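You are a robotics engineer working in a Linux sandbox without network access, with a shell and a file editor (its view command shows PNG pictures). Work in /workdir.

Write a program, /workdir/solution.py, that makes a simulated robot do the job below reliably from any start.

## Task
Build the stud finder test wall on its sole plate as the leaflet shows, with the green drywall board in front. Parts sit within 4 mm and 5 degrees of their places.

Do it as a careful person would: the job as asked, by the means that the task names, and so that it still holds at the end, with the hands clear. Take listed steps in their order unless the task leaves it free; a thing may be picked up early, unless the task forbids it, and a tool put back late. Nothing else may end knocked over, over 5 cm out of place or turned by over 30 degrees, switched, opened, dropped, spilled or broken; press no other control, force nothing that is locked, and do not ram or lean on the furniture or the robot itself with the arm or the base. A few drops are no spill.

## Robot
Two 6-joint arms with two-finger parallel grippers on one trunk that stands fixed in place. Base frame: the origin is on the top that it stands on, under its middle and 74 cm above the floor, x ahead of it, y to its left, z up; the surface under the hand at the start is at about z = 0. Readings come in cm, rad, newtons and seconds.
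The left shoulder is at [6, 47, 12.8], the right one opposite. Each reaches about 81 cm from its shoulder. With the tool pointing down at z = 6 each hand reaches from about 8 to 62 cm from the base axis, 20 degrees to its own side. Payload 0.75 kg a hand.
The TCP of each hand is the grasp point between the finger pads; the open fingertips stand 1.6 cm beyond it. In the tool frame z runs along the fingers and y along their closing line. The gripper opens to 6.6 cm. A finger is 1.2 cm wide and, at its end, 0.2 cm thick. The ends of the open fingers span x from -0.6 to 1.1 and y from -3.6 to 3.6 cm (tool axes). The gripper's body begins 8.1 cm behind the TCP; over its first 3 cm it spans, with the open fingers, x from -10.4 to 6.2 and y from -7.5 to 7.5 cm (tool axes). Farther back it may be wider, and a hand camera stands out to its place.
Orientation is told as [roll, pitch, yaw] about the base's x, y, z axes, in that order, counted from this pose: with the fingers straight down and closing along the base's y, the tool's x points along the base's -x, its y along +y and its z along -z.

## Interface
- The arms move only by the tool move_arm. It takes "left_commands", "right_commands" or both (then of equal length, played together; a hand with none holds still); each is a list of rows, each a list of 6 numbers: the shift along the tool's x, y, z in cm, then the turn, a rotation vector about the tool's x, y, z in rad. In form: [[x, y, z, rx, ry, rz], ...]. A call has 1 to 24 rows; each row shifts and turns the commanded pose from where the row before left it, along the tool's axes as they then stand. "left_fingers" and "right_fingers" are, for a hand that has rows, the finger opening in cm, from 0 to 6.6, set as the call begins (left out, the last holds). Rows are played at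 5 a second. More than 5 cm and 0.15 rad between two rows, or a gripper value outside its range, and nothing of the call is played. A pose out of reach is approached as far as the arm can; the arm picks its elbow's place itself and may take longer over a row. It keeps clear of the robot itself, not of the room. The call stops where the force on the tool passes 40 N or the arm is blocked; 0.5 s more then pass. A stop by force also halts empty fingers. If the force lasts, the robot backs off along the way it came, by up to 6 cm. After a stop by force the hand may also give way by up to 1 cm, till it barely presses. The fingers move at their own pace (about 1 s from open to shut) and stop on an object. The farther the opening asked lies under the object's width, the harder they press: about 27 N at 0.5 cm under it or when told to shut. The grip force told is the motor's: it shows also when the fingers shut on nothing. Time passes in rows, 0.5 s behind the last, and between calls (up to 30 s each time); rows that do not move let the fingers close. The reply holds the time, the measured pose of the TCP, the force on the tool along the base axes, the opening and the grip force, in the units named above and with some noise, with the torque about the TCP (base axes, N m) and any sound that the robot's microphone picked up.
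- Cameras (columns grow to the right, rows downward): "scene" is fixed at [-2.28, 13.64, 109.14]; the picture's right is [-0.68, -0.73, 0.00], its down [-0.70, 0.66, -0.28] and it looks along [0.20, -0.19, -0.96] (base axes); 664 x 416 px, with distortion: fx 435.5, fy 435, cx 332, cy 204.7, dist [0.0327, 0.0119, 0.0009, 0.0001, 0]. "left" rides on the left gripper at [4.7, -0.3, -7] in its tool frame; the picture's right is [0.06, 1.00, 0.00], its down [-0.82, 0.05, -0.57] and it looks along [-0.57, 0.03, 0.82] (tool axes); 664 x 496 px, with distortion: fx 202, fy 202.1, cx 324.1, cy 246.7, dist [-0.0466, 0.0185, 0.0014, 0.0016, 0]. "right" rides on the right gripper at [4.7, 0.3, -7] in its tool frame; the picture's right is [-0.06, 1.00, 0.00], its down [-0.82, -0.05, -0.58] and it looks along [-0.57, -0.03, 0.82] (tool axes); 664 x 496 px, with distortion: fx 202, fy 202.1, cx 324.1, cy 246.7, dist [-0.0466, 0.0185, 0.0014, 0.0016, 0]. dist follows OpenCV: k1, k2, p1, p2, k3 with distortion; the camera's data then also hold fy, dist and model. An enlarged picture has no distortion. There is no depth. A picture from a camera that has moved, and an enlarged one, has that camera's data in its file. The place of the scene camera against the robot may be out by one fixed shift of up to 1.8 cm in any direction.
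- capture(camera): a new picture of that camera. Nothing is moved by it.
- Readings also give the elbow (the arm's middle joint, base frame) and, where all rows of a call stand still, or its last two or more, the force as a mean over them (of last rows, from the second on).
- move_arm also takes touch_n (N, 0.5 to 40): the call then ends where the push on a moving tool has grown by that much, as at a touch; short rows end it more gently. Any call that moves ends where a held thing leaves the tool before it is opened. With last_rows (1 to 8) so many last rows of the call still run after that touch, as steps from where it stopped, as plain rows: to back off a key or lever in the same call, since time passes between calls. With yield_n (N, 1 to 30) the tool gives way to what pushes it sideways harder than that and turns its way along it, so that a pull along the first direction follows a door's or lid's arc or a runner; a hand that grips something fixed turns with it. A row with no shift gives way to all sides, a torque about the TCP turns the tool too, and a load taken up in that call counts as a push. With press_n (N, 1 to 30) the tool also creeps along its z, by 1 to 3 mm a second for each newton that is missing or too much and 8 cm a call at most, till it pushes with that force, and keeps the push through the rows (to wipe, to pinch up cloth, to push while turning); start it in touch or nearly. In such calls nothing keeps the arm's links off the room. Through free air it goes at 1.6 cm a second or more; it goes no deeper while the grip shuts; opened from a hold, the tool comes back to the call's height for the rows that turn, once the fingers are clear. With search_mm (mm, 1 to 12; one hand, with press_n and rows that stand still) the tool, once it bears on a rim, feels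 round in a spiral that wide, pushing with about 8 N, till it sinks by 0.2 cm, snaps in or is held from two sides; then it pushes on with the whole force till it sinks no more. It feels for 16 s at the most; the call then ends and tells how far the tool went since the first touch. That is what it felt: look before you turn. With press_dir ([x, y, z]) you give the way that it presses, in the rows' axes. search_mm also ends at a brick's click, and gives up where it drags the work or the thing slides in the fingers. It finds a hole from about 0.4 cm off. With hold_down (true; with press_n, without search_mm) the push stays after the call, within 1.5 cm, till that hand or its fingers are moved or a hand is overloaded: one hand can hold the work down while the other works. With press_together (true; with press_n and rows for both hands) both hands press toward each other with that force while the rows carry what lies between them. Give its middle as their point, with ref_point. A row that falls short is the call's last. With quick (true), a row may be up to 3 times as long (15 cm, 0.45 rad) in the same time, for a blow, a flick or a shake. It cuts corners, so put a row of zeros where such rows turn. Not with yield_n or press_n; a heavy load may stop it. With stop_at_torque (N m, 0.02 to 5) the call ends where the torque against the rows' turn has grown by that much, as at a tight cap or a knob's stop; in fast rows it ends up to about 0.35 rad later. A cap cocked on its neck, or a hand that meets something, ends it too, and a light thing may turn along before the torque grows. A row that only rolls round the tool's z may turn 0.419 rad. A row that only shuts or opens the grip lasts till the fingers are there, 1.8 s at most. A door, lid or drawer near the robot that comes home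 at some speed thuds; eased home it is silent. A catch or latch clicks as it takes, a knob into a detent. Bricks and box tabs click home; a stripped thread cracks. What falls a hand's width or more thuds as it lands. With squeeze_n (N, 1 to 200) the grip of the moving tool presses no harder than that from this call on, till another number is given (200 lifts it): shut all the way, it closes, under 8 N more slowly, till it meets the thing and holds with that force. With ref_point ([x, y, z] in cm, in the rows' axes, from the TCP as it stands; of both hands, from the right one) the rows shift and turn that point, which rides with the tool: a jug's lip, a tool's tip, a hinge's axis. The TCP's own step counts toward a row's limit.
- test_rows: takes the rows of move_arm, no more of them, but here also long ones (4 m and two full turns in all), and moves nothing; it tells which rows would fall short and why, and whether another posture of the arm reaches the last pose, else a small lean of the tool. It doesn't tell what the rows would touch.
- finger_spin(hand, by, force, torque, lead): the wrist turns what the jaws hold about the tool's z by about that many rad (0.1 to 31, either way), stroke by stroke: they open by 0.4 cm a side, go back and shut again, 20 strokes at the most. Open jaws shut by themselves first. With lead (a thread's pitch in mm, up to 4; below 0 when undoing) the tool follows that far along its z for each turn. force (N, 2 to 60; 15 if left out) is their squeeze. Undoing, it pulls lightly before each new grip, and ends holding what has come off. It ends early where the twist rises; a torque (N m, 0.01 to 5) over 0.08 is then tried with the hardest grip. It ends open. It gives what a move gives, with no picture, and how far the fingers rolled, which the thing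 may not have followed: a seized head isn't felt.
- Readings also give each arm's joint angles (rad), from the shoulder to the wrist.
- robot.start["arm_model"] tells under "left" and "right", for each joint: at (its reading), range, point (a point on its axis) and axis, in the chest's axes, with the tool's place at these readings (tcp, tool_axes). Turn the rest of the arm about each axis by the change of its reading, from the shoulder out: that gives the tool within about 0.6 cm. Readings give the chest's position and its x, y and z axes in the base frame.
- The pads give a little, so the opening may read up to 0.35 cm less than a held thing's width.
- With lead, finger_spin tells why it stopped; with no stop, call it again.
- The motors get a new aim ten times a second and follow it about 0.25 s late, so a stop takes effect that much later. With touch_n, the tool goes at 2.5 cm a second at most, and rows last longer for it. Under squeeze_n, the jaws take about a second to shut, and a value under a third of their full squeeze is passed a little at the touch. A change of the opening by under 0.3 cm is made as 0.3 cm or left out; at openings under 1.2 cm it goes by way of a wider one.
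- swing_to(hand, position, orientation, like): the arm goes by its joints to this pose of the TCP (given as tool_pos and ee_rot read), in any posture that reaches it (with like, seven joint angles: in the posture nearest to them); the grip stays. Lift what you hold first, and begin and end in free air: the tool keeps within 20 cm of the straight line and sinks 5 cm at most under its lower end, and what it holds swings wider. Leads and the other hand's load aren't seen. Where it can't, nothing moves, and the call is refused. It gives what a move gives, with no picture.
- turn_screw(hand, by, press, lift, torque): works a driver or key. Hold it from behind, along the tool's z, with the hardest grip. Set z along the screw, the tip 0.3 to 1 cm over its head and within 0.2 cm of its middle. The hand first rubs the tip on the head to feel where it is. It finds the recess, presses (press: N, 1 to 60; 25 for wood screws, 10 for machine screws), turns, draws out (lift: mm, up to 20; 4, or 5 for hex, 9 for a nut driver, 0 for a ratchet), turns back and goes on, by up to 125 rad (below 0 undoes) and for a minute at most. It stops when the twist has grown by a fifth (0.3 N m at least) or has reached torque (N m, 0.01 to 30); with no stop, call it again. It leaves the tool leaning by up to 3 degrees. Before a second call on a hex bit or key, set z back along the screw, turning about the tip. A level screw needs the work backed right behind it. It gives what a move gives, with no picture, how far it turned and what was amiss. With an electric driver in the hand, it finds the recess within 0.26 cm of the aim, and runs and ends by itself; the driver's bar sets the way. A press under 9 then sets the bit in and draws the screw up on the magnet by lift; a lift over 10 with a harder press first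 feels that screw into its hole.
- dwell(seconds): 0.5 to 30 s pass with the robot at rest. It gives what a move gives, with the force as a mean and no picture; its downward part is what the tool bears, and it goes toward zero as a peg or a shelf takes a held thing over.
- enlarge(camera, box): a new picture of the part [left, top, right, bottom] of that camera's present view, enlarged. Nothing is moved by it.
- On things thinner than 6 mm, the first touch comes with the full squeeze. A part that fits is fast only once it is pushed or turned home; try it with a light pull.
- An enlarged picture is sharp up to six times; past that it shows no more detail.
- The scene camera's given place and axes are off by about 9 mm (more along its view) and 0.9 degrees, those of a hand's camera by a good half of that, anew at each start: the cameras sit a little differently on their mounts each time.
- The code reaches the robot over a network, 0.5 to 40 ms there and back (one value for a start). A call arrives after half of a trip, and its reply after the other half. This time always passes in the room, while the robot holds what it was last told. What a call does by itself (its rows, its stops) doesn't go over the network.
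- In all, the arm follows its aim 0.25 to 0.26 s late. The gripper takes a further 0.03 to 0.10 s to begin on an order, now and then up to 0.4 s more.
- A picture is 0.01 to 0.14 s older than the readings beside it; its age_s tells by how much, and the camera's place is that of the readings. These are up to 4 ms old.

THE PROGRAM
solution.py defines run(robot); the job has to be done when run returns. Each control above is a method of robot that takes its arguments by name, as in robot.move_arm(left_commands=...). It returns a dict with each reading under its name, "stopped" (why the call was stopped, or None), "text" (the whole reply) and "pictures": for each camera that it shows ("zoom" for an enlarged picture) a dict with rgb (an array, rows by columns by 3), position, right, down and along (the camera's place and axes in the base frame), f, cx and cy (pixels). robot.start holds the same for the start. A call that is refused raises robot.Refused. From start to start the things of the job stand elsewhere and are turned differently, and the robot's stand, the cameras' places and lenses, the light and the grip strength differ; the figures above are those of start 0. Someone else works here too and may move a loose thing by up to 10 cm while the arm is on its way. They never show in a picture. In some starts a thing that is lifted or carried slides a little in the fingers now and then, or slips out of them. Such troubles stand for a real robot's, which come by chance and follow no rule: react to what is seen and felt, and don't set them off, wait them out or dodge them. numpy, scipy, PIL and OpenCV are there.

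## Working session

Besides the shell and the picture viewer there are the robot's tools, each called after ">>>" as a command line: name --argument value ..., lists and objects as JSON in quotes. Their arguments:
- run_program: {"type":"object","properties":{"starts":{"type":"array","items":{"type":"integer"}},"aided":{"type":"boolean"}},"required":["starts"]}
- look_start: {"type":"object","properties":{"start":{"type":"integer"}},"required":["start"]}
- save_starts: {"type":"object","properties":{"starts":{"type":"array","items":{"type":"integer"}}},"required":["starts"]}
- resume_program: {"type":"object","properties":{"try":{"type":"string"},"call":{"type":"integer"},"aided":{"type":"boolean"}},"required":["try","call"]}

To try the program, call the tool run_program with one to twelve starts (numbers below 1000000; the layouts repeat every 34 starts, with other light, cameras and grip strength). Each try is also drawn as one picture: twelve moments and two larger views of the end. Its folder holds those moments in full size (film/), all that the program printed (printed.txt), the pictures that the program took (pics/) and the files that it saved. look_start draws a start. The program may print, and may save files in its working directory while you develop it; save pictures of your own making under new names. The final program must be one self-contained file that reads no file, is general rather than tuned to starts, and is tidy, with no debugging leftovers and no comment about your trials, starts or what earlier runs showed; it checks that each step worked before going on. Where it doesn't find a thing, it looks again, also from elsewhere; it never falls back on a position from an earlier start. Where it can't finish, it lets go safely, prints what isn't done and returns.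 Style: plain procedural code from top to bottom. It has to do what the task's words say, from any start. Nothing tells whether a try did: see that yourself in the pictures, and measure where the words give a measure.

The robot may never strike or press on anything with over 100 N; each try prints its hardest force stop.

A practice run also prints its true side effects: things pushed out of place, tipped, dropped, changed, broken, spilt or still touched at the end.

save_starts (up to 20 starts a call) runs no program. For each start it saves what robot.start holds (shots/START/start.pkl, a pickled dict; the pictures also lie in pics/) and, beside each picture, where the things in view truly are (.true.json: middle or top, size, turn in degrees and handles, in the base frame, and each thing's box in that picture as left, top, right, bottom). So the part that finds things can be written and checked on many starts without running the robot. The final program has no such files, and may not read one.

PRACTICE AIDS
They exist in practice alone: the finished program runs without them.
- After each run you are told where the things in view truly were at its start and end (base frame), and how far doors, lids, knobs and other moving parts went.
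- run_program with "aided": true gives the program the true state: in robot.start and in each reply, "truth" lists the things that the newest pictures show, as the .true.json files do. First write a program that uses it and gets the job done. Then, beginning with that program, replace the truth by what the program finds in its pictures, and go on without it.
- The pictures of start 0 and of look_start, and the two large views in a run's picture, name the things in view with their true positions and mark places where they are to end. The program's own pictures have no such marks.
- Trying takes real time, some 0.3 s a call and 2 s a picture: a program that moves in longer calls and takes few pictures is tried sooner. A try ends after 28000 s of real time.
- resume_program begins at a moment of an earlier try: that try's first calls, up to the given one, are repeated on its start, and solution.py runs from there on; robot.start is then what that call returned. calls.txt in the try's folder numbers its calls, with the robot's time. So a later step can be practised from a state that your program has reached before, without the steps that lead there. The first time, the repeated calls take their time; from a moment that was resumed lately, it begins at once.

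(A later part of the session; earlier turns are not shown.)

```bash
cd /workdir && cat src/10_head.py src/20_shapes.py
```

```text
"""Build the stud finder test wall on its sole plate.

The parts are found by matching edge models in the hand cameras' pictures.  The sole plate is
screwed down, so each picture of it also tells how far that arm's readings are from the truth.
Lengths are in cm, angles in rad, and poses are 4 x 4 matrices in the robot's base frame.
"""
import contextlib
import functools
import itertools

import cv2
import numpy as np
from scipy.spatial.transform import Rotation

DEG = np.pi / 180
HANDS = ("left", "right")
SIDE = {"left": 1, "right": -1}
OTHER = {"left": "right", "right": "left"}

# The arms: link lengths, the crook of the upper arm, and each joint's range.
SHOULDERS = {"left": (6, 47, 12.8), "right": (6, -47, 12.8)}
UPPER_ARM, FOREARM, WRIST, CROOK = 30.585, 30.0, 19.97, 0.196
LOWEST = np.array([-2.4, -1.7, CROOK + 0.16, -2.2, 0.22, -2.95])
HIGHEST = np.array([2.4, 1.17, 2.95, 2.2, 2.12, 2.95])
DOWN = np.diag([-1.0, 1.0, -1.0, 1.0])
PAD = np.array([0.38, 0.0, 0.9])
WIDE_OPEN = 6.6

# The ways in which a part can slide between the pads: along x and z, and about y.
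SLIDES = np.array([1, 0, 1, 0, 1, 0])

# The room at either side of the robot's middle, and of the sole plate in the middle of its bench.
ELBOW_ROOM, BENCH = 60.5, 73

# The kit.  The sole plate's x runs from the copper end to the blue end, and its y to the back.
FLOOR, SOLE_TOP, WALL_TOP = 1.2, 3.2, 14.3
STUD_X, SHOULDER_Z, SLOT_Y = 10.8, 11.3, 3.2
COPPER_X, WHITE_X, BLUE_X = -5.4, 3.8, 7.4

# Heights above its seat at which a part meets an opening, and the height at which it is let go.
GATES = {"stud": (2.0,), "plate": (2.0,), "pipe": (13.1, 2.0), "board": (2.0,)}
RELEASE = {"stud": 0.0, "plate": 0.0, "pipe": 0.7, "board": 1.3}
OVERHEAD = 18.5

# How much wider than a part the fingers open when it is in the wall.
EASE = {"stud": 1.6, "plate": 1.6, "pipe": 0.9, "board": 0.5}

# How closely a part is lined up over an opening, and how far past the rim it is then aimed.
AIM = {"stud": 0.07, "plate": 0.13, "pipe": 0.035, "board": 0.09}
PRESS = {"stud": 0.7, "plate": 0.7, "pipe": 0.55, "board": 0.65}

# How far off the pose of a part may be: in the fingers (tool frame), let go over its seat,
# down in its seat, and once it has been measured there.
GRIP_SPREAD = np.array([0.3, 0.06, 0.3, 0.6 * DEG, 4 * DEG, 0.6 * DEG])
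SEAT_SPREAD = np.array([0.15, 0.15, 0.4, 2 * DEG, 2 * DEG, 1 * DEG])
SNUG_SPREAD = np.array([0.04, 0.04, 0.01, 2 * DEG, 2 * DEG, 0.5 * DEG])
WALL_SPREAD = np.array([0.05, 0.05, 0.02, 0.3 * DEG, 0.3 * DEG, 0.3 * DEG])

# Rounds of places from which to look over the table: degrees inward, radius, height and lean.
ROUNDS = ([(75, 26, 33, -2), (52, 25, 34, 7), (28, 31, 34, 6), (-5, 17, 33, 0), (22, 20, 34, 3)],
          [(88, 20, 32, 0), (62, 36, 32, 8), (40, 38, 32, 8), (8, 28, 33, 0), (45, 14, 33, 0)],
          [(70, 14, 31, 0), (50, 29, 30, 0), (15, 12, 31, 0), (-20, 13, 31, 0)])

# Colours as log(red / green) and log(blue / green), then the spread of each.
COLOURS = {
    "pine": (0.215, -0.335, 0.07, 0.11),
    "steel": (0.0, 0.0, 0.05, 0.05),
    "copper": (0.6, -0.66, 0.13, 0.24),
    "white": (0.045, -0.055, 0.045, 0.055),
    "blue": (-0.38, 0.44, 0.22, 0.17),
    "plywood": (0.345, -0.46, 0.07, 0.12),
    "green": (-0.085, -0.14, 0.04, 0.05),
}


class Trouble(Exception):
    """A step did not go as planned."""


# A ValueError comes from a fit or a plan that has nothing to work on.
MISHAPS = (Trouble, ValueError)


# ---------------------------------------------------------------- poses

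def pose(rotation=np.eye(3), position=(0, 0, 0)):
    T = np.eye(4)
    T[:3, :3], T[:3, 3] = rotation, position
    return T


def turn(*vector):
    return cv2.Rodrigues(np.array(vector, float))[0]


def shift(*position):
    return pose(position=position)


def spin(axis, angle):
    """Turns about the x, y or z axis (0, 1, 2) by each of the angles."""
    T = np.zeros(np.shape(angle) + (4, 4)) + np.eye(4)
    a, b = (axis + 1) % 3, (axis + 2) % 3
    T[..., a, a] = T[..., b, b] = np.cos(angle)
    T[..., a, b], T[..., b, a] = -np.sin(angle), np.sin(angle)
    return T


def flat(x, y, z, yaw):
    return pose(turn(0, 0, yaw), (x, y, z))


def twist(v):
    return pose(turn(*v[3:]), v[:3])


def untwist(T):
    return np.r_[T[:3, 3], Rotation.from_matrix(T[:3, :3]).as_rotvec()]


def inverse(T):
    return pose(T[:3, :3].T, -T[:3, :3].T @ T[:3, 3])


def apply(T, points):
    if T.ndim == 2:
        return np.asarray(points, float) @ T[:3, :3].T + T[:3, 3]
    return np.asarray(points, float) @ np.swapaxes(T[..., :3, :3], -1, -2) + T[..., None, :3, 3]


def raised(T, height):
    return shift(0, 0, height) @ T


def unit(v):
    return v / (np.linalg.norm(v, axis=-1, keepdims=True) + 1e-12)


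def yaw_of(T):
    return np.arctan2(T[1, 0], T[0, 0])


def wrap(angle):
    return (angle + np.pi) % (2 * np.pi) - np.pi


# ---------------------------------------------------------------- shapes
# A shape has "edges", "skin" (points on its surface, with normals) and solid "boxes" (middle and
# half size).  An edge sample is a row: point, tangent, the normals of the two faces that meet
# there, a radius (for a pipe's outline) and a flag: 1 if it is darker on its left, and -1 if it
# only shows as an outline.

def line(a, b, normal, other, step, dark=0, radius=0.0):
    """Samples of a straight edge from a to b, between faces with these two normals."""
    a, b = np.array(a, float), np.array(b, float)
    length = np.linalg.norm(b - a)
    count = max(2, round(length / step))
    margin = min(0.12 / length, 0.2)
    along = margin + (1 - 2 * margin) * (np.arange(count) + 0.5) / count
    shared = np.r_[(b - a) / length, normal, other, radius, dark]
    return np.c_[a + np.outer(along, b - a), np.tile(shared, (count, 1))]


def outline(corners, step):
    """A dark patch or a pocket's rim; its corners run anticlockwise as seen from outside."""
    corners = np.array(corners, float)
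    normal = unit(np.cross(corners[1] - corners[0], corners[2] - corners[1]))
    return np.vstack([line(corners[i - 1], corners[i], normal, normal, step, 1) for i in range(4)])


def rectangle(x, y, z, length, width):
    return np.array([(x + a * length / 2, y + b * width / 2, z)
                     for a, b in ((-1, -1), (1, -1), (1, 1), (-1, 1))])


def ring(x, z, radius, facing, hole=False):
    """Samples of a level circle on a face that looks up (1) or down (-1)."""
    angle = np.arange(20) * np.pi / 10
    out = np.c_[np.cos(angle), np.sin(angle), 0 * angle]
    normal = np.tile((0, 0, facing), (len(angle), 1))
    return np.c_[radius * out + (x, 0, z), np.cross((0, 0, 1), out), normal,
                 normal if hole else out, 0 * angle, 0 * angle + hole]


def block(low, high, step, rims=(-1, 1)):
    """Edges of the solid between two level rectangles, with the rims at its bottom and top."""
    sides = [unit(np.cross(low[i] - low[i - 1], high[i] - low[i])) for i in range(4)]
    edges = [line(low[i], high[i], sides[i], sides[(i + 1) % 4], step) for i in range(4)]
    for facing in rims:
        rim = high if facing > 0 else low
        edges += [line(rim[i - 1], rim[i], (0, 0, facing), sides[i], min(step, 0.7))
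                  for i in range(4)]
    return np.vstack(edges)


def cuboid(length, width, bottom, top, step, rims=(-1, 1)):
    return block(rectangle(0, 0, bottom, length, width), rectangle(0, 0, top, length, width),
                 step, rims)


def box_skin(middle, half, counts):
    """Points with normals on the faces of a box, so many along each of its axes."""
    rows = []
    for axis, side in itertools.product(range(3), (-1, 1)):
        marks = [[side] if i == axis else (2 * np.arange(n) + 1) / n - 1
                 for i, n in enumerate(counts)]
        rows += [np.r_[middle + np.multiply(half, p), side * np.eye(3)[axis]]
                 for p in itertools.product(*marks)]
    return np.array(rows)


def sole_shape():
    pockets = [(x, 0, 2.7, 3.9) for x in (-STUD_X, 0, STUD_X)]
    pockets += [(COPPER_X, 0, 1.88, 1.88), (WHITE_X, 0, 2.77, 2.77), (BLUE_X, 0, 1.88, 1.88)]
    pockets += [(0, y, 24.2, 1.04) for y in (-SLOT_Y, SLOT_Y)]
    edges = [outline(rectangle(x, y, SOLE_TOP, a, b), 0.7) for x, y, a, b in pockets]
    edges.append(outline(rectangle(0, 0, SOLE_TOP, 28, 10), 0.7) * np.r_[np.ones(13), 0])
    skin = [(x, y, SOLE_TOP, 0, 0, 1) for x in np.linspace(-13, 13, 10) for y in (-4.4, 4.4)]
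    skin += [(x, 0, SOLE_TOP, 0, 0, 1) for x in (-13.2, -8.6, -7.4, -3.6, -2.3, 13.2)]
    return dict(kind="sole", colour="pine", edges=np.vstack(edges), skin=np.array(skin),
                boxes=[((0, 0, SOLE_TOP / 2), (14, 5, SOLE_TOP / 2))])


def stud_shape(colour):
    edges = [cuboid(2.6, 3.8, 0.24, SHOULDER_Z, 0.6), cuboid(1.6, 2.2, SHOULDER_Z, 12.9, 0.4, [1]),
             block(rectangle(0, 0, 12.9, 1.6, 2.2), rectangle(0, 0, 13.3, 1.12, 1.72), 0.4, [1])]
    body = ((0, 0, SHOULDER_Z / 2), (1.3, 1.9, SHOULDER_Z / 2))
    return dict(kind="stud", colour=colour, edges=np.vstack(edges),
                skin=box_skin(*body, (2, 2, 6)), boxes=[body, ((0, 0, 12.3), (0.8, 1.1, 0.6))])


def plate_shape():
    edges = [cuboid(26, 4.6, 0, 1.8, 0.7)]
    edges += [outline(rectangle(x, 0, 1.8, 1.75, 2.38), 0.5) for x in (-STUD_X, 0, STUD_X)]
    edges += [ring(x, 1.8, radius, 1, hole=True)
              for x, radius in ((COPPER_X, 0.89), (WHITE_X, 1.345), (BLUE_X, 0.89))]
    skin = [(x, y, 1.8, 0, 0, 1) for x in np.linspace(-12.4, 12.4, 10) for y in (-1.8, 1.8)]
    skin += [(x, 0, 1.8, 0, 0, 1) for x in (-8.8, -7.5, -3.6, -2)]
    return dict(kind="plate", colour="pine", edges=np.vstack(edges), skin=np.array(skin),
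                boxes=[((0, 0, 0.9), (13, 2.3, 0.9))])


def pipe_shape(colour, radius, bore):
    none = (0, 0, 0)
    edges = [line((0, 0, 0), (0, 0, 15.8), none, none, 0.6, 0, r) for r in (-radius, radius)]
    edges += [ring(0, 0, radius, -1), ring(0, 15.8, radius, 1), ring(0, 15.8, bore, 1, hole=True)]
    skin = [(0, 0, z, 0, 0, 0) for z in np.linspace(3.5, 14.5, 16)]
    return dict(kind="pipe", colour=colour, edges=np.vstack(edges), skin=np.array(skin),
                boxes=[((0, 0, 7.9), (radius, radius, 7.9))])


def board_shape(colour):
    body = ((0, 0, 6.5), (12, 0.45, 6.3))
    bevel = block(rectangle(0, 0, 12.8, 24, 0.9), rectangle(0, 0, 13, 23.77, 0.67), 0.5)
    bevel[bevel[:, 2] > 12.99, 13] = -1
    return dict(kind="board", colour=colour, skin=box_skin(*body, (8, 1, 4)), boxes=[body],
                edges=np.vstack([cuboid(24, 0.9, 0.2, 12.8, 0.5, [-1]), bevel]))


def leaflet_shape():
    corners = np.array([(-21, -9.65, 0), (21, -9.65, 0), (21, 3.75, 26.5), (-21, 3.75, 26.5)])
    edges = outline(corners, 1.5) * np.r_[np.ones(13), 0]
    middle = corners.mean(0)
    skin = np.c_[middle + 0.96 * (edges[::2, :3] - middle), edges[::2, 6:9]]
    boxes = [((0, 0.253 * z, z + 1.1), (21, 9.65 - 0.253 * z, 1.1)) for z in np.arange(12) * 2.2]
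    return dict(kind="leaflet", colour="white", edges=edges, skin=skin, boxes=boxes)


@functools.cache
def kit():
    """The shapes of the loose things."""
    return {"leaflet": leaflet_shape(), "top plate": plate_shape(),
            "drywall board": board_shape("green"), "plywood board": board_shape("plywood"),
            "pine stud 1": stud_shape("pine"), "pine stud 2": stud_shape("pine"),
            "copper pipe": pipe_shape("copper", 0.8, 0.68),
            "blue conduit": pipe_shape("blue", 0.8, 0.62),
            "white pipe": pipe_shape("white", 1.225, 1.0), "steel stud": stud_shape("steel")}


def solid(T, *spans):
    """A thing that is only an obstacle; each span is its x, y and z from and to."""
    spans = np.reshape(spans, (-1, 3, 2))
    return dict(T=T, shape=dict(boxes=[(box.mean(1), np.ptp(box, axis=1) / 2) for box in spans]))


def hand_solid(T, opening):
    """The gripper's body, the wrist, the camera and the two tapering fingers."""
    spans = [(-10.4, 6.2, -7.5, 7.5, -13, -8.1), (-3.3, 3.3, -3.3, 3.3, -23, -13),
             (3.9, 5.5, -1.1, 1.1, -8.1, -6.8)]
    slices = ((-0.3, 1.1, 0.45, 0.5, 1.55), (-0.6, 1.4, 0.95, -1, 0.5), (-1, 1.8, 1.45, -2.5, -1),
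              (-1.4, 2.2, 1.95, -4, -2.5), (-1.6, 2.2, 2.9, -6, -4), (-2, 2.6, 3.5, -8.1, -6))
    for left, right, thick, back, front in slices:
        spans += [(left, right, side * opening / 2, side * (opening / 2 + thick), back, front)
                  for side in (-1, 1)]
    return solid(T, *spans)


FINGER = dict(tip=(0.93, 0.0, 1.54), heel=(-0.17, 0.03, 1.52), outer=(0.92, 0.19, 1.54),
              knee=(2.18, 1.93, -3.96), inner=(-1.38, 0.19, -4.09))


def finger_points(opening, side):
    """Corners of a finger's outline in the tool frame."""
    return {name: np.array((x, side * (opening / 2 + y), z)) for name, (x, y, z) in FINGER.items()}


def fingers_shape(opening):
    """The outline of the fingers as the hand's own camera sees it."""
    edges, none = [], (0, 0, 0)
    for side in (-1, 1):
        p = finger_points(opening, side)
        pieces = [(p["knee"], p["outer"], 0.25), (p["tip"], p["heel"], 0.12),
                  (p["heel"], p["inner"], 0.25),
                  (p["knee"] + (0, side * 1.0, 0), p["knee"] + (0, side * 0.2, 0), 0.15)]
        edges += [line(*(a, b)[::side], none, none, step, 1) for a, b, step in pieces]
    return dict(kind="fingers", edges=np.vstack(edges), boxes=[])
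```

```bash
cd /workdir && cat src/30_vision.py
```

```text
# ---------------------------------------------------------------- pictures
# A view is a picture without distortion, with the pose of the hand that took it and that pose's
# covariance.  A thing is a dict with a "shape", a pose "T" and, while held, a "hand" and a "grip".

def new_view(picture, hand, T, cov, mount):
    """The view of a picture; its "depth" tells how far each pixel's line of sight is clear."""
    lens = np.array([picture["f"], picture.get("fy", picture["f"]), picture["cx"], picture["cy"]])
    rgb = picture["rgb"].astype(np.float32)
    clear = np.ones(rgb.shape[:2], np.uint8)
    if "dist" in picture:
        K = np.array([[lens[0], 0, lens[2]], [0, lens[1], lens[3]], [0, 0, 1]])
        maps = cv2.initUndistortRectifyMap(K, np.array(picture["dist"], float), None, K,
                                           rgb.shape[1::-1], cv2.CV_32FC1)
        rgb = cv2.remap(rgb, *maps, cv2.INTER_CUBIC, borderMode=cv2.BORDER_REPLICATE)
        clear = cv2.remap(clear, *maps, cv2.INTER_NEAREST)
    clear = cv2.erode(clear, np.ones((7, 7)), borderValue=0)
    image = cv2.GaussianBlur(rgb, (0, 0), 0.6)
    grain = np.median(np.abs(image[:, 2:] - image[:, :-2]))
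    return dict(image=image, lens=lens, depth=np.float32(clear) * 500, grain=grain, hand=hand,
                T=T, prior=T, cov=cov, mount=mount, zoom=max(1, lens[0] / 300), maps={})


def camera_of(view):
    return view["T"] @ view["mount"]


def to_pixels(view, X):
    return X[..., :2] / np.maximum(X[..., 2:], 0.3) * view["lens"][:2] + view["lens"][2:]


def pixel_of(view, points):
    return to_pixels(view, apply(inverse(camera_of(view)), points))


def lookup(view, X):
    """Rows and columns of points in the camera's frame, and whether they are in clear view."""
    height, width = view["depth"].shape
    pixel = to_pixels(view, X) + 0.5
    col = np.clip(pixel[..., 0], 0, width - 1).astype(int)
    row = np.clip(pixel[..., 1], 0, height - 1).astype(int)
    return row, col, (X[..., 2] < view["depth"][row, col]) & (X[..., 2] > 1)


def mask_fingers(view, opening):
    """Mark the pixels that the hand's own fingers cover."""
    for side in (-1, 1):
        p = finger_points(opening, side)
        corners = [p["heel"], p["tip"], p["outer"], p["knee"], p["knee"] + (0, side * 15, 0),
                   (-2, side * 20, -7.5), (-2, p["inner"][1], -7.5), p["inner"]]
        polygon = np.int32(to_pixels(view, apply(inverse(view["mount"]), corners)))
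        cv2.fillPoly(view["depth"], [polygon], 0)
        cv2.polylines(view["depth"], [polygon], True, 0, int(view["lens"][0] / 35))


def edge_points(edges, T):
    """Edge samples at poses T in the camera's frame: points, directions in the picture, shown."""
    R, origin = np.swapaxes(T[..., :3, :3], -1, -2), T[..., None, :3, 3]
    X, tangent = edges[:, :3] @ R + origin, edges[:, 3:6] @ R
    first, second = ((edges[:, i:i + 3] @ R * X).sum(-1) <= 0 for i in (6, 9))
    shown = np.where(edges[:, 13] < 0, first ^ second, first | second)
    if edges[:, 12].any():
        side = np.cross(tangent, X)
        reach = np.maximum((side ** 2).sum(-1) - edges[:, 12] ** 2, 0.01)
        X = X + side * (edges[:, 12] / np.sqrt(reach))[..., None]
    return X, tangent[..., :2] * X[..., 2:] - X[..., :2] * tangent[..., 2:], shown


def solids(things, grow=0.0):
    """The boxes of things: the poses that take a point into each box's frame, and half sizes."""
    boxes = [(shift(*np.negative(middle)) @ inverse(thing["T"]), np.add(half, grow))
             for thing in things for middle, half in thing["shape"]["boxes"]]
    return (np.array([box[0] for box in boxes]).reshape(-1, 4, 4),
            np.array([box[1] for box in boxes]).reshape(-1, 1, 3))


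def first_hit(boxes, eye, points):
    """Where the ray from the eye to each point first meets a box, as a share of the way."""
    start = apply(boxes[0], eye[None])
    ray = apply(boxes[0], points) - start + 1e-9
    a, b = (-boxes[1] - start) / ray, (boxes[1] - start) / ray
    near, far = np.minimum(a, b).max(-1), np.maximum(a, b).min(-1)
    return np.where((near < far) & (far > 0), near, np.inf).min(0, initial=np.inf)


def hidden(boxes, eye, points):
    return first_hit(boxes, eye, points) < 1


def behind(view, things):
    """A copy of the view in which what lies behind the things no longer counts as in view."""
    height, width = view["depth"].shape
    pixels = np.stack(np.meshgrid(np.arange(1.5, width, 4), np.arange(1.5, height, 4)), -1)
    rays = np.dstack([(pixels - view["lens"][2:]) / view["lens"][:2], np.ones(pixels.shape[:2])])
    camera = camera_of(view)
    depth = first_hit(solids(things), camera[:3, 3], apply(camera, rays.reshape(-1, 3)))
    depth = cv2.resize(np.float32(depth.clip(0, 500).reshape(rays.shape[:2])), (width, height),
                       interpolation=cv2.INTER_NEAREST)
    return dict(view, depth=np.minimum(view["depth"], depth + 1.0))


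def edges_in_view(view, thing, others):
    """The edge samples that a view shows, their points and their directions in the picture."""
    camera, edges = camera_of(view), thing["shape"]["edges"]
    X, along, shown = edge_points(edges, inverse(camera) @ thing["T"])
    shown &= lookup(view, X)[2] & (np.linalg.norm(along, axis=1) > 0.08 * X[:, 2])
    points = apply(camera, X[shown])
    covered = hidden(solids(others, 0.03), camera[:3, 3], points)
    if thing["shape"]["kind"] != "pipe":
        covered |= hidden(solids([thing], -0.03), camera[:3, 3], points)
    shown[shown] = ~covered
    return edges[shown], X[shown], unit(along[shown])


def find_edges(view, thing, others, radius):
    """For each edge sample in view, up to three edges of the picture within radius pixels."""
    edges, X, along = edges_in_view(view, thing, others)
    if not len(edges):
        return None
    pixel = to_pixels(view, X)
    across = np.c_[-along[:, 1], along[:, 0]]
    steps = np.arange(-radius - 1, radius + 1.01, 0.5)
    profile = 0
    for aside in (-2, -1, 0, 1, 2):
        spot = np.float32((pixel + aside * along)[:, None] + steps[:, None] * across[:, None])
        profile = profile + cv2.remap(view["image"], spot, None, cv2.INTER_LINEAR) / 5
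    slope = profile[:, 2:] - profile[:, :-2]
    strength = np.sqrt((slope ** 2).mean(-1)) * ((edges[:, 13:] <= 0) | (slope.sum(-1) > 0))
    before, peak, after = strength[:, :-2], strength[:, 1:-1], strength[:, 2:]
    floor = 0.8 + 0.6 * view["grain"]
    weight = (peak > before) * (peak >= after) * np.clip((peak - floor) / (peak + 3 * floor), 0, 1)
    place = steps[2:-2] + 0.25 * (before - after) / np.minimum(before - 2 * peak + after, -1e-6)
    best = np.argsort(-weight, axis=1)[:, :3]
    offset = np.take_along_axis(place, best, 1).clip(-radius, radius)
    return dict(edges=edges, across=across, place=(pixel * across).sum(1)[:, None] + offset,
                weight=np.take_along_axis(weight, best, 1))


def edge_errors(view, thing, found, scale):
    """Each sample's distance from its likeliest edge, its weight, its point and the gradient."""
    camera = camera_of(view)
    X = edge_points(found["edges"], inverse(camera) @ thing["T"])[0]
    error = (to_pixels(view, X) * found["across"]).sum(1)[:, None] - found["place"]
    weight = found["weight"] / (1 + (error / scale) ** 2) ** 2
    best = (np.arange(len(X)), weight.argmax(1))
    slope = found["across"] * view["lens"][:2] / X[:, 2:]
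    gradient = np.c_[slope, -(slope * X[:, :2]).sum(1) / X[:, 2]] @ camera[:3, :3].T
    return error[best], weight[best], apply(camera, X), gradient


def fit(views, things, spreads, radii, blockers=()):
    """Adjust the views' hands, and the things named in spreads, till the edges match.

    A spread gives the six standard deviations of a thing's pose: in its own frame, or in the
    tool's frame if it is held.  Each thing is given "seen" and "matched" counts of its samples.
    """
    holders = {view["hand"]: i for i, view in reversed(list(enumerate(views)))}
    slots = {name: len(views) + i for i, name in enumerate(spreads)}
    starts = [view["prior"] for view in views]
    starts += [things[name]["grip" if things[name].get("hand") else "T"] for name in spreads]
    priors = [np.linalg.inv(view["cov"]) for view in views]
    priors += [np.diag(1 / np.square(spread)) for spread in spreads.values()]
    x = np.zeros((len(starts), 6))
    x[:len(views)] = [untwist(inverse(view["prior"]) @ view["T"]) for view in views]

    def update():
        for i, view in enumerate(views):
            view["T"] = starts[i] @ twist(x[i])
        for name, i in slots.items():
            if things[name].get("hand"):
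                things[name]["grip"] = twist(x[i]) @ starts[i]
            else:
                things[name]["T"] = starts[i] @ twist(x[i])
        for thing in things.values():
            if thing.get("hand") in holders:
                thing["T"] = views[holders[thing["hand"]]]["T"] @ thing["grip"]

    update()
    for radius in radii:
        marks = []
        for (i, view), (name, thing) in itertools.product(enumerate(views), things.items()):
            others = [other for other in things.values() if other is not thing] + list(blockers)
            found = find_edges(view, thing, others, radius * view["zoom"])
            if found:
                marks.append((i, name, found))
        for scale in (0.6, 0.4, 0.3, 0.3):
            normal, pull = np.zeros((x.size, x.size)), np.zeros(x.size)
            for i, prior in enumerate(priors):
                normal[6 * i:6 * i + 6, 6 * i:6 * i + 6] = prior
                pull[6 * i:6 * i + 6] = prior @ x[i]
            for i, name, found in marks:
                view, thing = views[i], things[name]
                error, weight, points, gradient = edge_errors(
                    view, thing, found, scale * radius * view["zoom"])
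                movers = [(i, view["T"], -1)]
                pivot = thing["T"]
                if thing.get("hand") in holders:
                    pivot = views[holders[thing["hand"]]]["T"]
                    movers.append((holders[thing["hand"]], pivot, 1))
                if name in slots:
                    movers.append((slots[name], pivot, 1))
                J = np.zeros((len(error), x.size))
                for slot, frame, sign in movers:
                    g, levers = sign * gradient @ frame[:3, :3], apply(inverse(frame), points)
                    J[:, 6 * slot:6 * slot + 6] += np.c_[g, np.cross(levers, g)]
                weight = weight / view["zoom"]
                normal += J.T @ (J * weight[:, None])
                pull += J.T @ (weight * error)
            x -= np.linalg.solve(normal, pull).reshape(-1, 6)
            update()
    cov = np.linalg.inv(normal)
    for i, view in enumerate(views):
        view["fitted"] = cov[6 * i:6 * i + 6, 6 * i:6 * i + 6]
    for thing in things.values():
        thing["seen"] = thing["matched"] = 0
    for i, name, found in marks:
        error, weight = edge_errors(views[i], things[name], found, 1.0)[:2]
        things[name]["seen"] += len(error)
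        things[name]["matched"] += np.sum((weight > 0.02) & (abs(error) < 0.8 * views[i]["zoom"]))


def edge_map(view, slack):
    """For each of eight directions, how near each pixel is to an edge that runs that way."""
    if slack not in view["maps"]:
        image = cv2.GaussianBlur(view["image"], (0, 0), 0.8)
        dx, dy = (np.int16(10 * cv2.Sobel(image, cv2.CV_32F, *d)) for d in ((1, 0), (0, 1)))
        floor = 50 + 35 * view["grain"]
        ridge = cv2.Canny(dx, dy, floor, 1.6 * floor, L2gradient=True) > 0
        channel = (np.float32(dx) ** 2 + np.float32(dy) ** 2).argmax(-1)[..., None]
        angle = np.arctan2(np.take_along_axis(dx, channel, 2), -np.take_along_axis(dy, channel, 2))
        layers = []
        for k in range(8):
            chosen = ridge & (np.cos(2 * angle[..., 0] - k * np.pi / 4) > np.cos(44 * DEG))
            distance = cv2.distanceTransform(np.uint8(~chosen), cv2.DIST_L2, 3)
            near = np.exp(-0.5 * (np.minimum(distance, 50) / slack) ** 2)
            layers.append(near - 0.6 * cv2.GaussianBlur(near, (0, 0), 4 * slack) - 0.25)
        view["maps"][slack] = np.float16(layers)
    return view["maps"][slack]


def colour_map(view, colour):
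    """How well each pixel matches a colour, with the table as grey; glaring red says little."""
    if colour not in view["maps"]:
        level = np.log(view["image"].clip(0) + 4)
        tint = level[..., ::2] - level[..., 1:2]
        plain = (abs(tint) < 0.22).all(-1) & (view["depth"] > 0) & (level[..., 1] > 3.8)
        if plain.sum() > 2000:
            tint = tint - np.median(tint[plain], axis=0)
        off = (tint - COLOURS[colour][:2]) / COLOURS[colour][2:]
        off[..., 0] /= np.interp(view["image"][..., 0], (220, 252), (1, 3))
        view["maps"][colour] = np.float16(np.exp(-0.25 * (off ** 2).sum(-1)) - 0.5)
    return view["maps"][colour]


def scores(views, shape, poses, slack, samples=110, floor=-1.0):
    """How well the views agree with the shape at each pose; no view counts below the floor."""
    edges = shape["edges"][::max(1, len(shape["edges"]) // samples)]
    total = np.zeros(len(poses))
    for view, first in itertools.product(views, range(0, len(poses), 4000)):
        T = inverse(camera_of(view)) @ poses[first:first + 4000]
        X, along, shown = edge_points(edges, T)
        row, col, clear = lookup(view, X)
        way = np.rint(np.arctan2(along[..., 1], along[..., 0]) * 8 / np.pi).astype(int) % 8
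        match = np.float32(edge_map(view, slack)[way, row, col])
        score = (match * (shown & clear)).sum(1) / max(1, len(edges))
        if "skin" in shape:
            R = np.swapaxes(T[:, :3, :3], 1, 2)
            X = shape["skin"][:, :3] @ R + T[:, None, :3, 3]
            row, col, clear = lookup(view, X)
            clear &= (shape["skin"][:, 3:] @ R * X).sum(-1) <= 0
            match = np.float32(colour_map(view, shape["colour"])[row, col])
            score += (np.minimum(match, 0.15) * clear).sum(1) / len(shape["skin"])
        total[first:first + 4000] += np.maximum(score, floor)
    return total


def best_guess(views, shape, cov, place):
    """The move, within cov, after which the views best show a shape; place gives its poses."""
    random, best = np.random.default_rng(0), np.zeros(6)
    for width, slack in ((1.6, 3.0), (0.4, 1.2)):
        steps = best + random.normal(size=(2000, 6)) * np.linspace(0, width, 2000)[:, None]
        moves = np.array([twist(move) for move in steps @ np.linalg.cholesky(cov).T])
        total = sum(scores([view], shape, place(moves), slack * view["zoom"]) for view in views)
        choice = np.argmax(total - 0.003 * (steps ** 2).sum(1))
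        best = steps[choice]
    return moves[choice]


def grid(turned, xs, ys, zs=(0,)):
    """Each of some poses at each of a grid of shifts."""
    shifts = np.array(list(itertools.product(xs, ys, zs)))
    poses = np.repeat(np.array(turned)[None], len(shifts), axis=0)
    poses[..., :3, 3] += shifts[:, None]
    return poses.reshape(-1, 4, 4)


def ticks(reach, step):
    return np.arange(-int(reach / step), int(reach / step) + 1) * step
```

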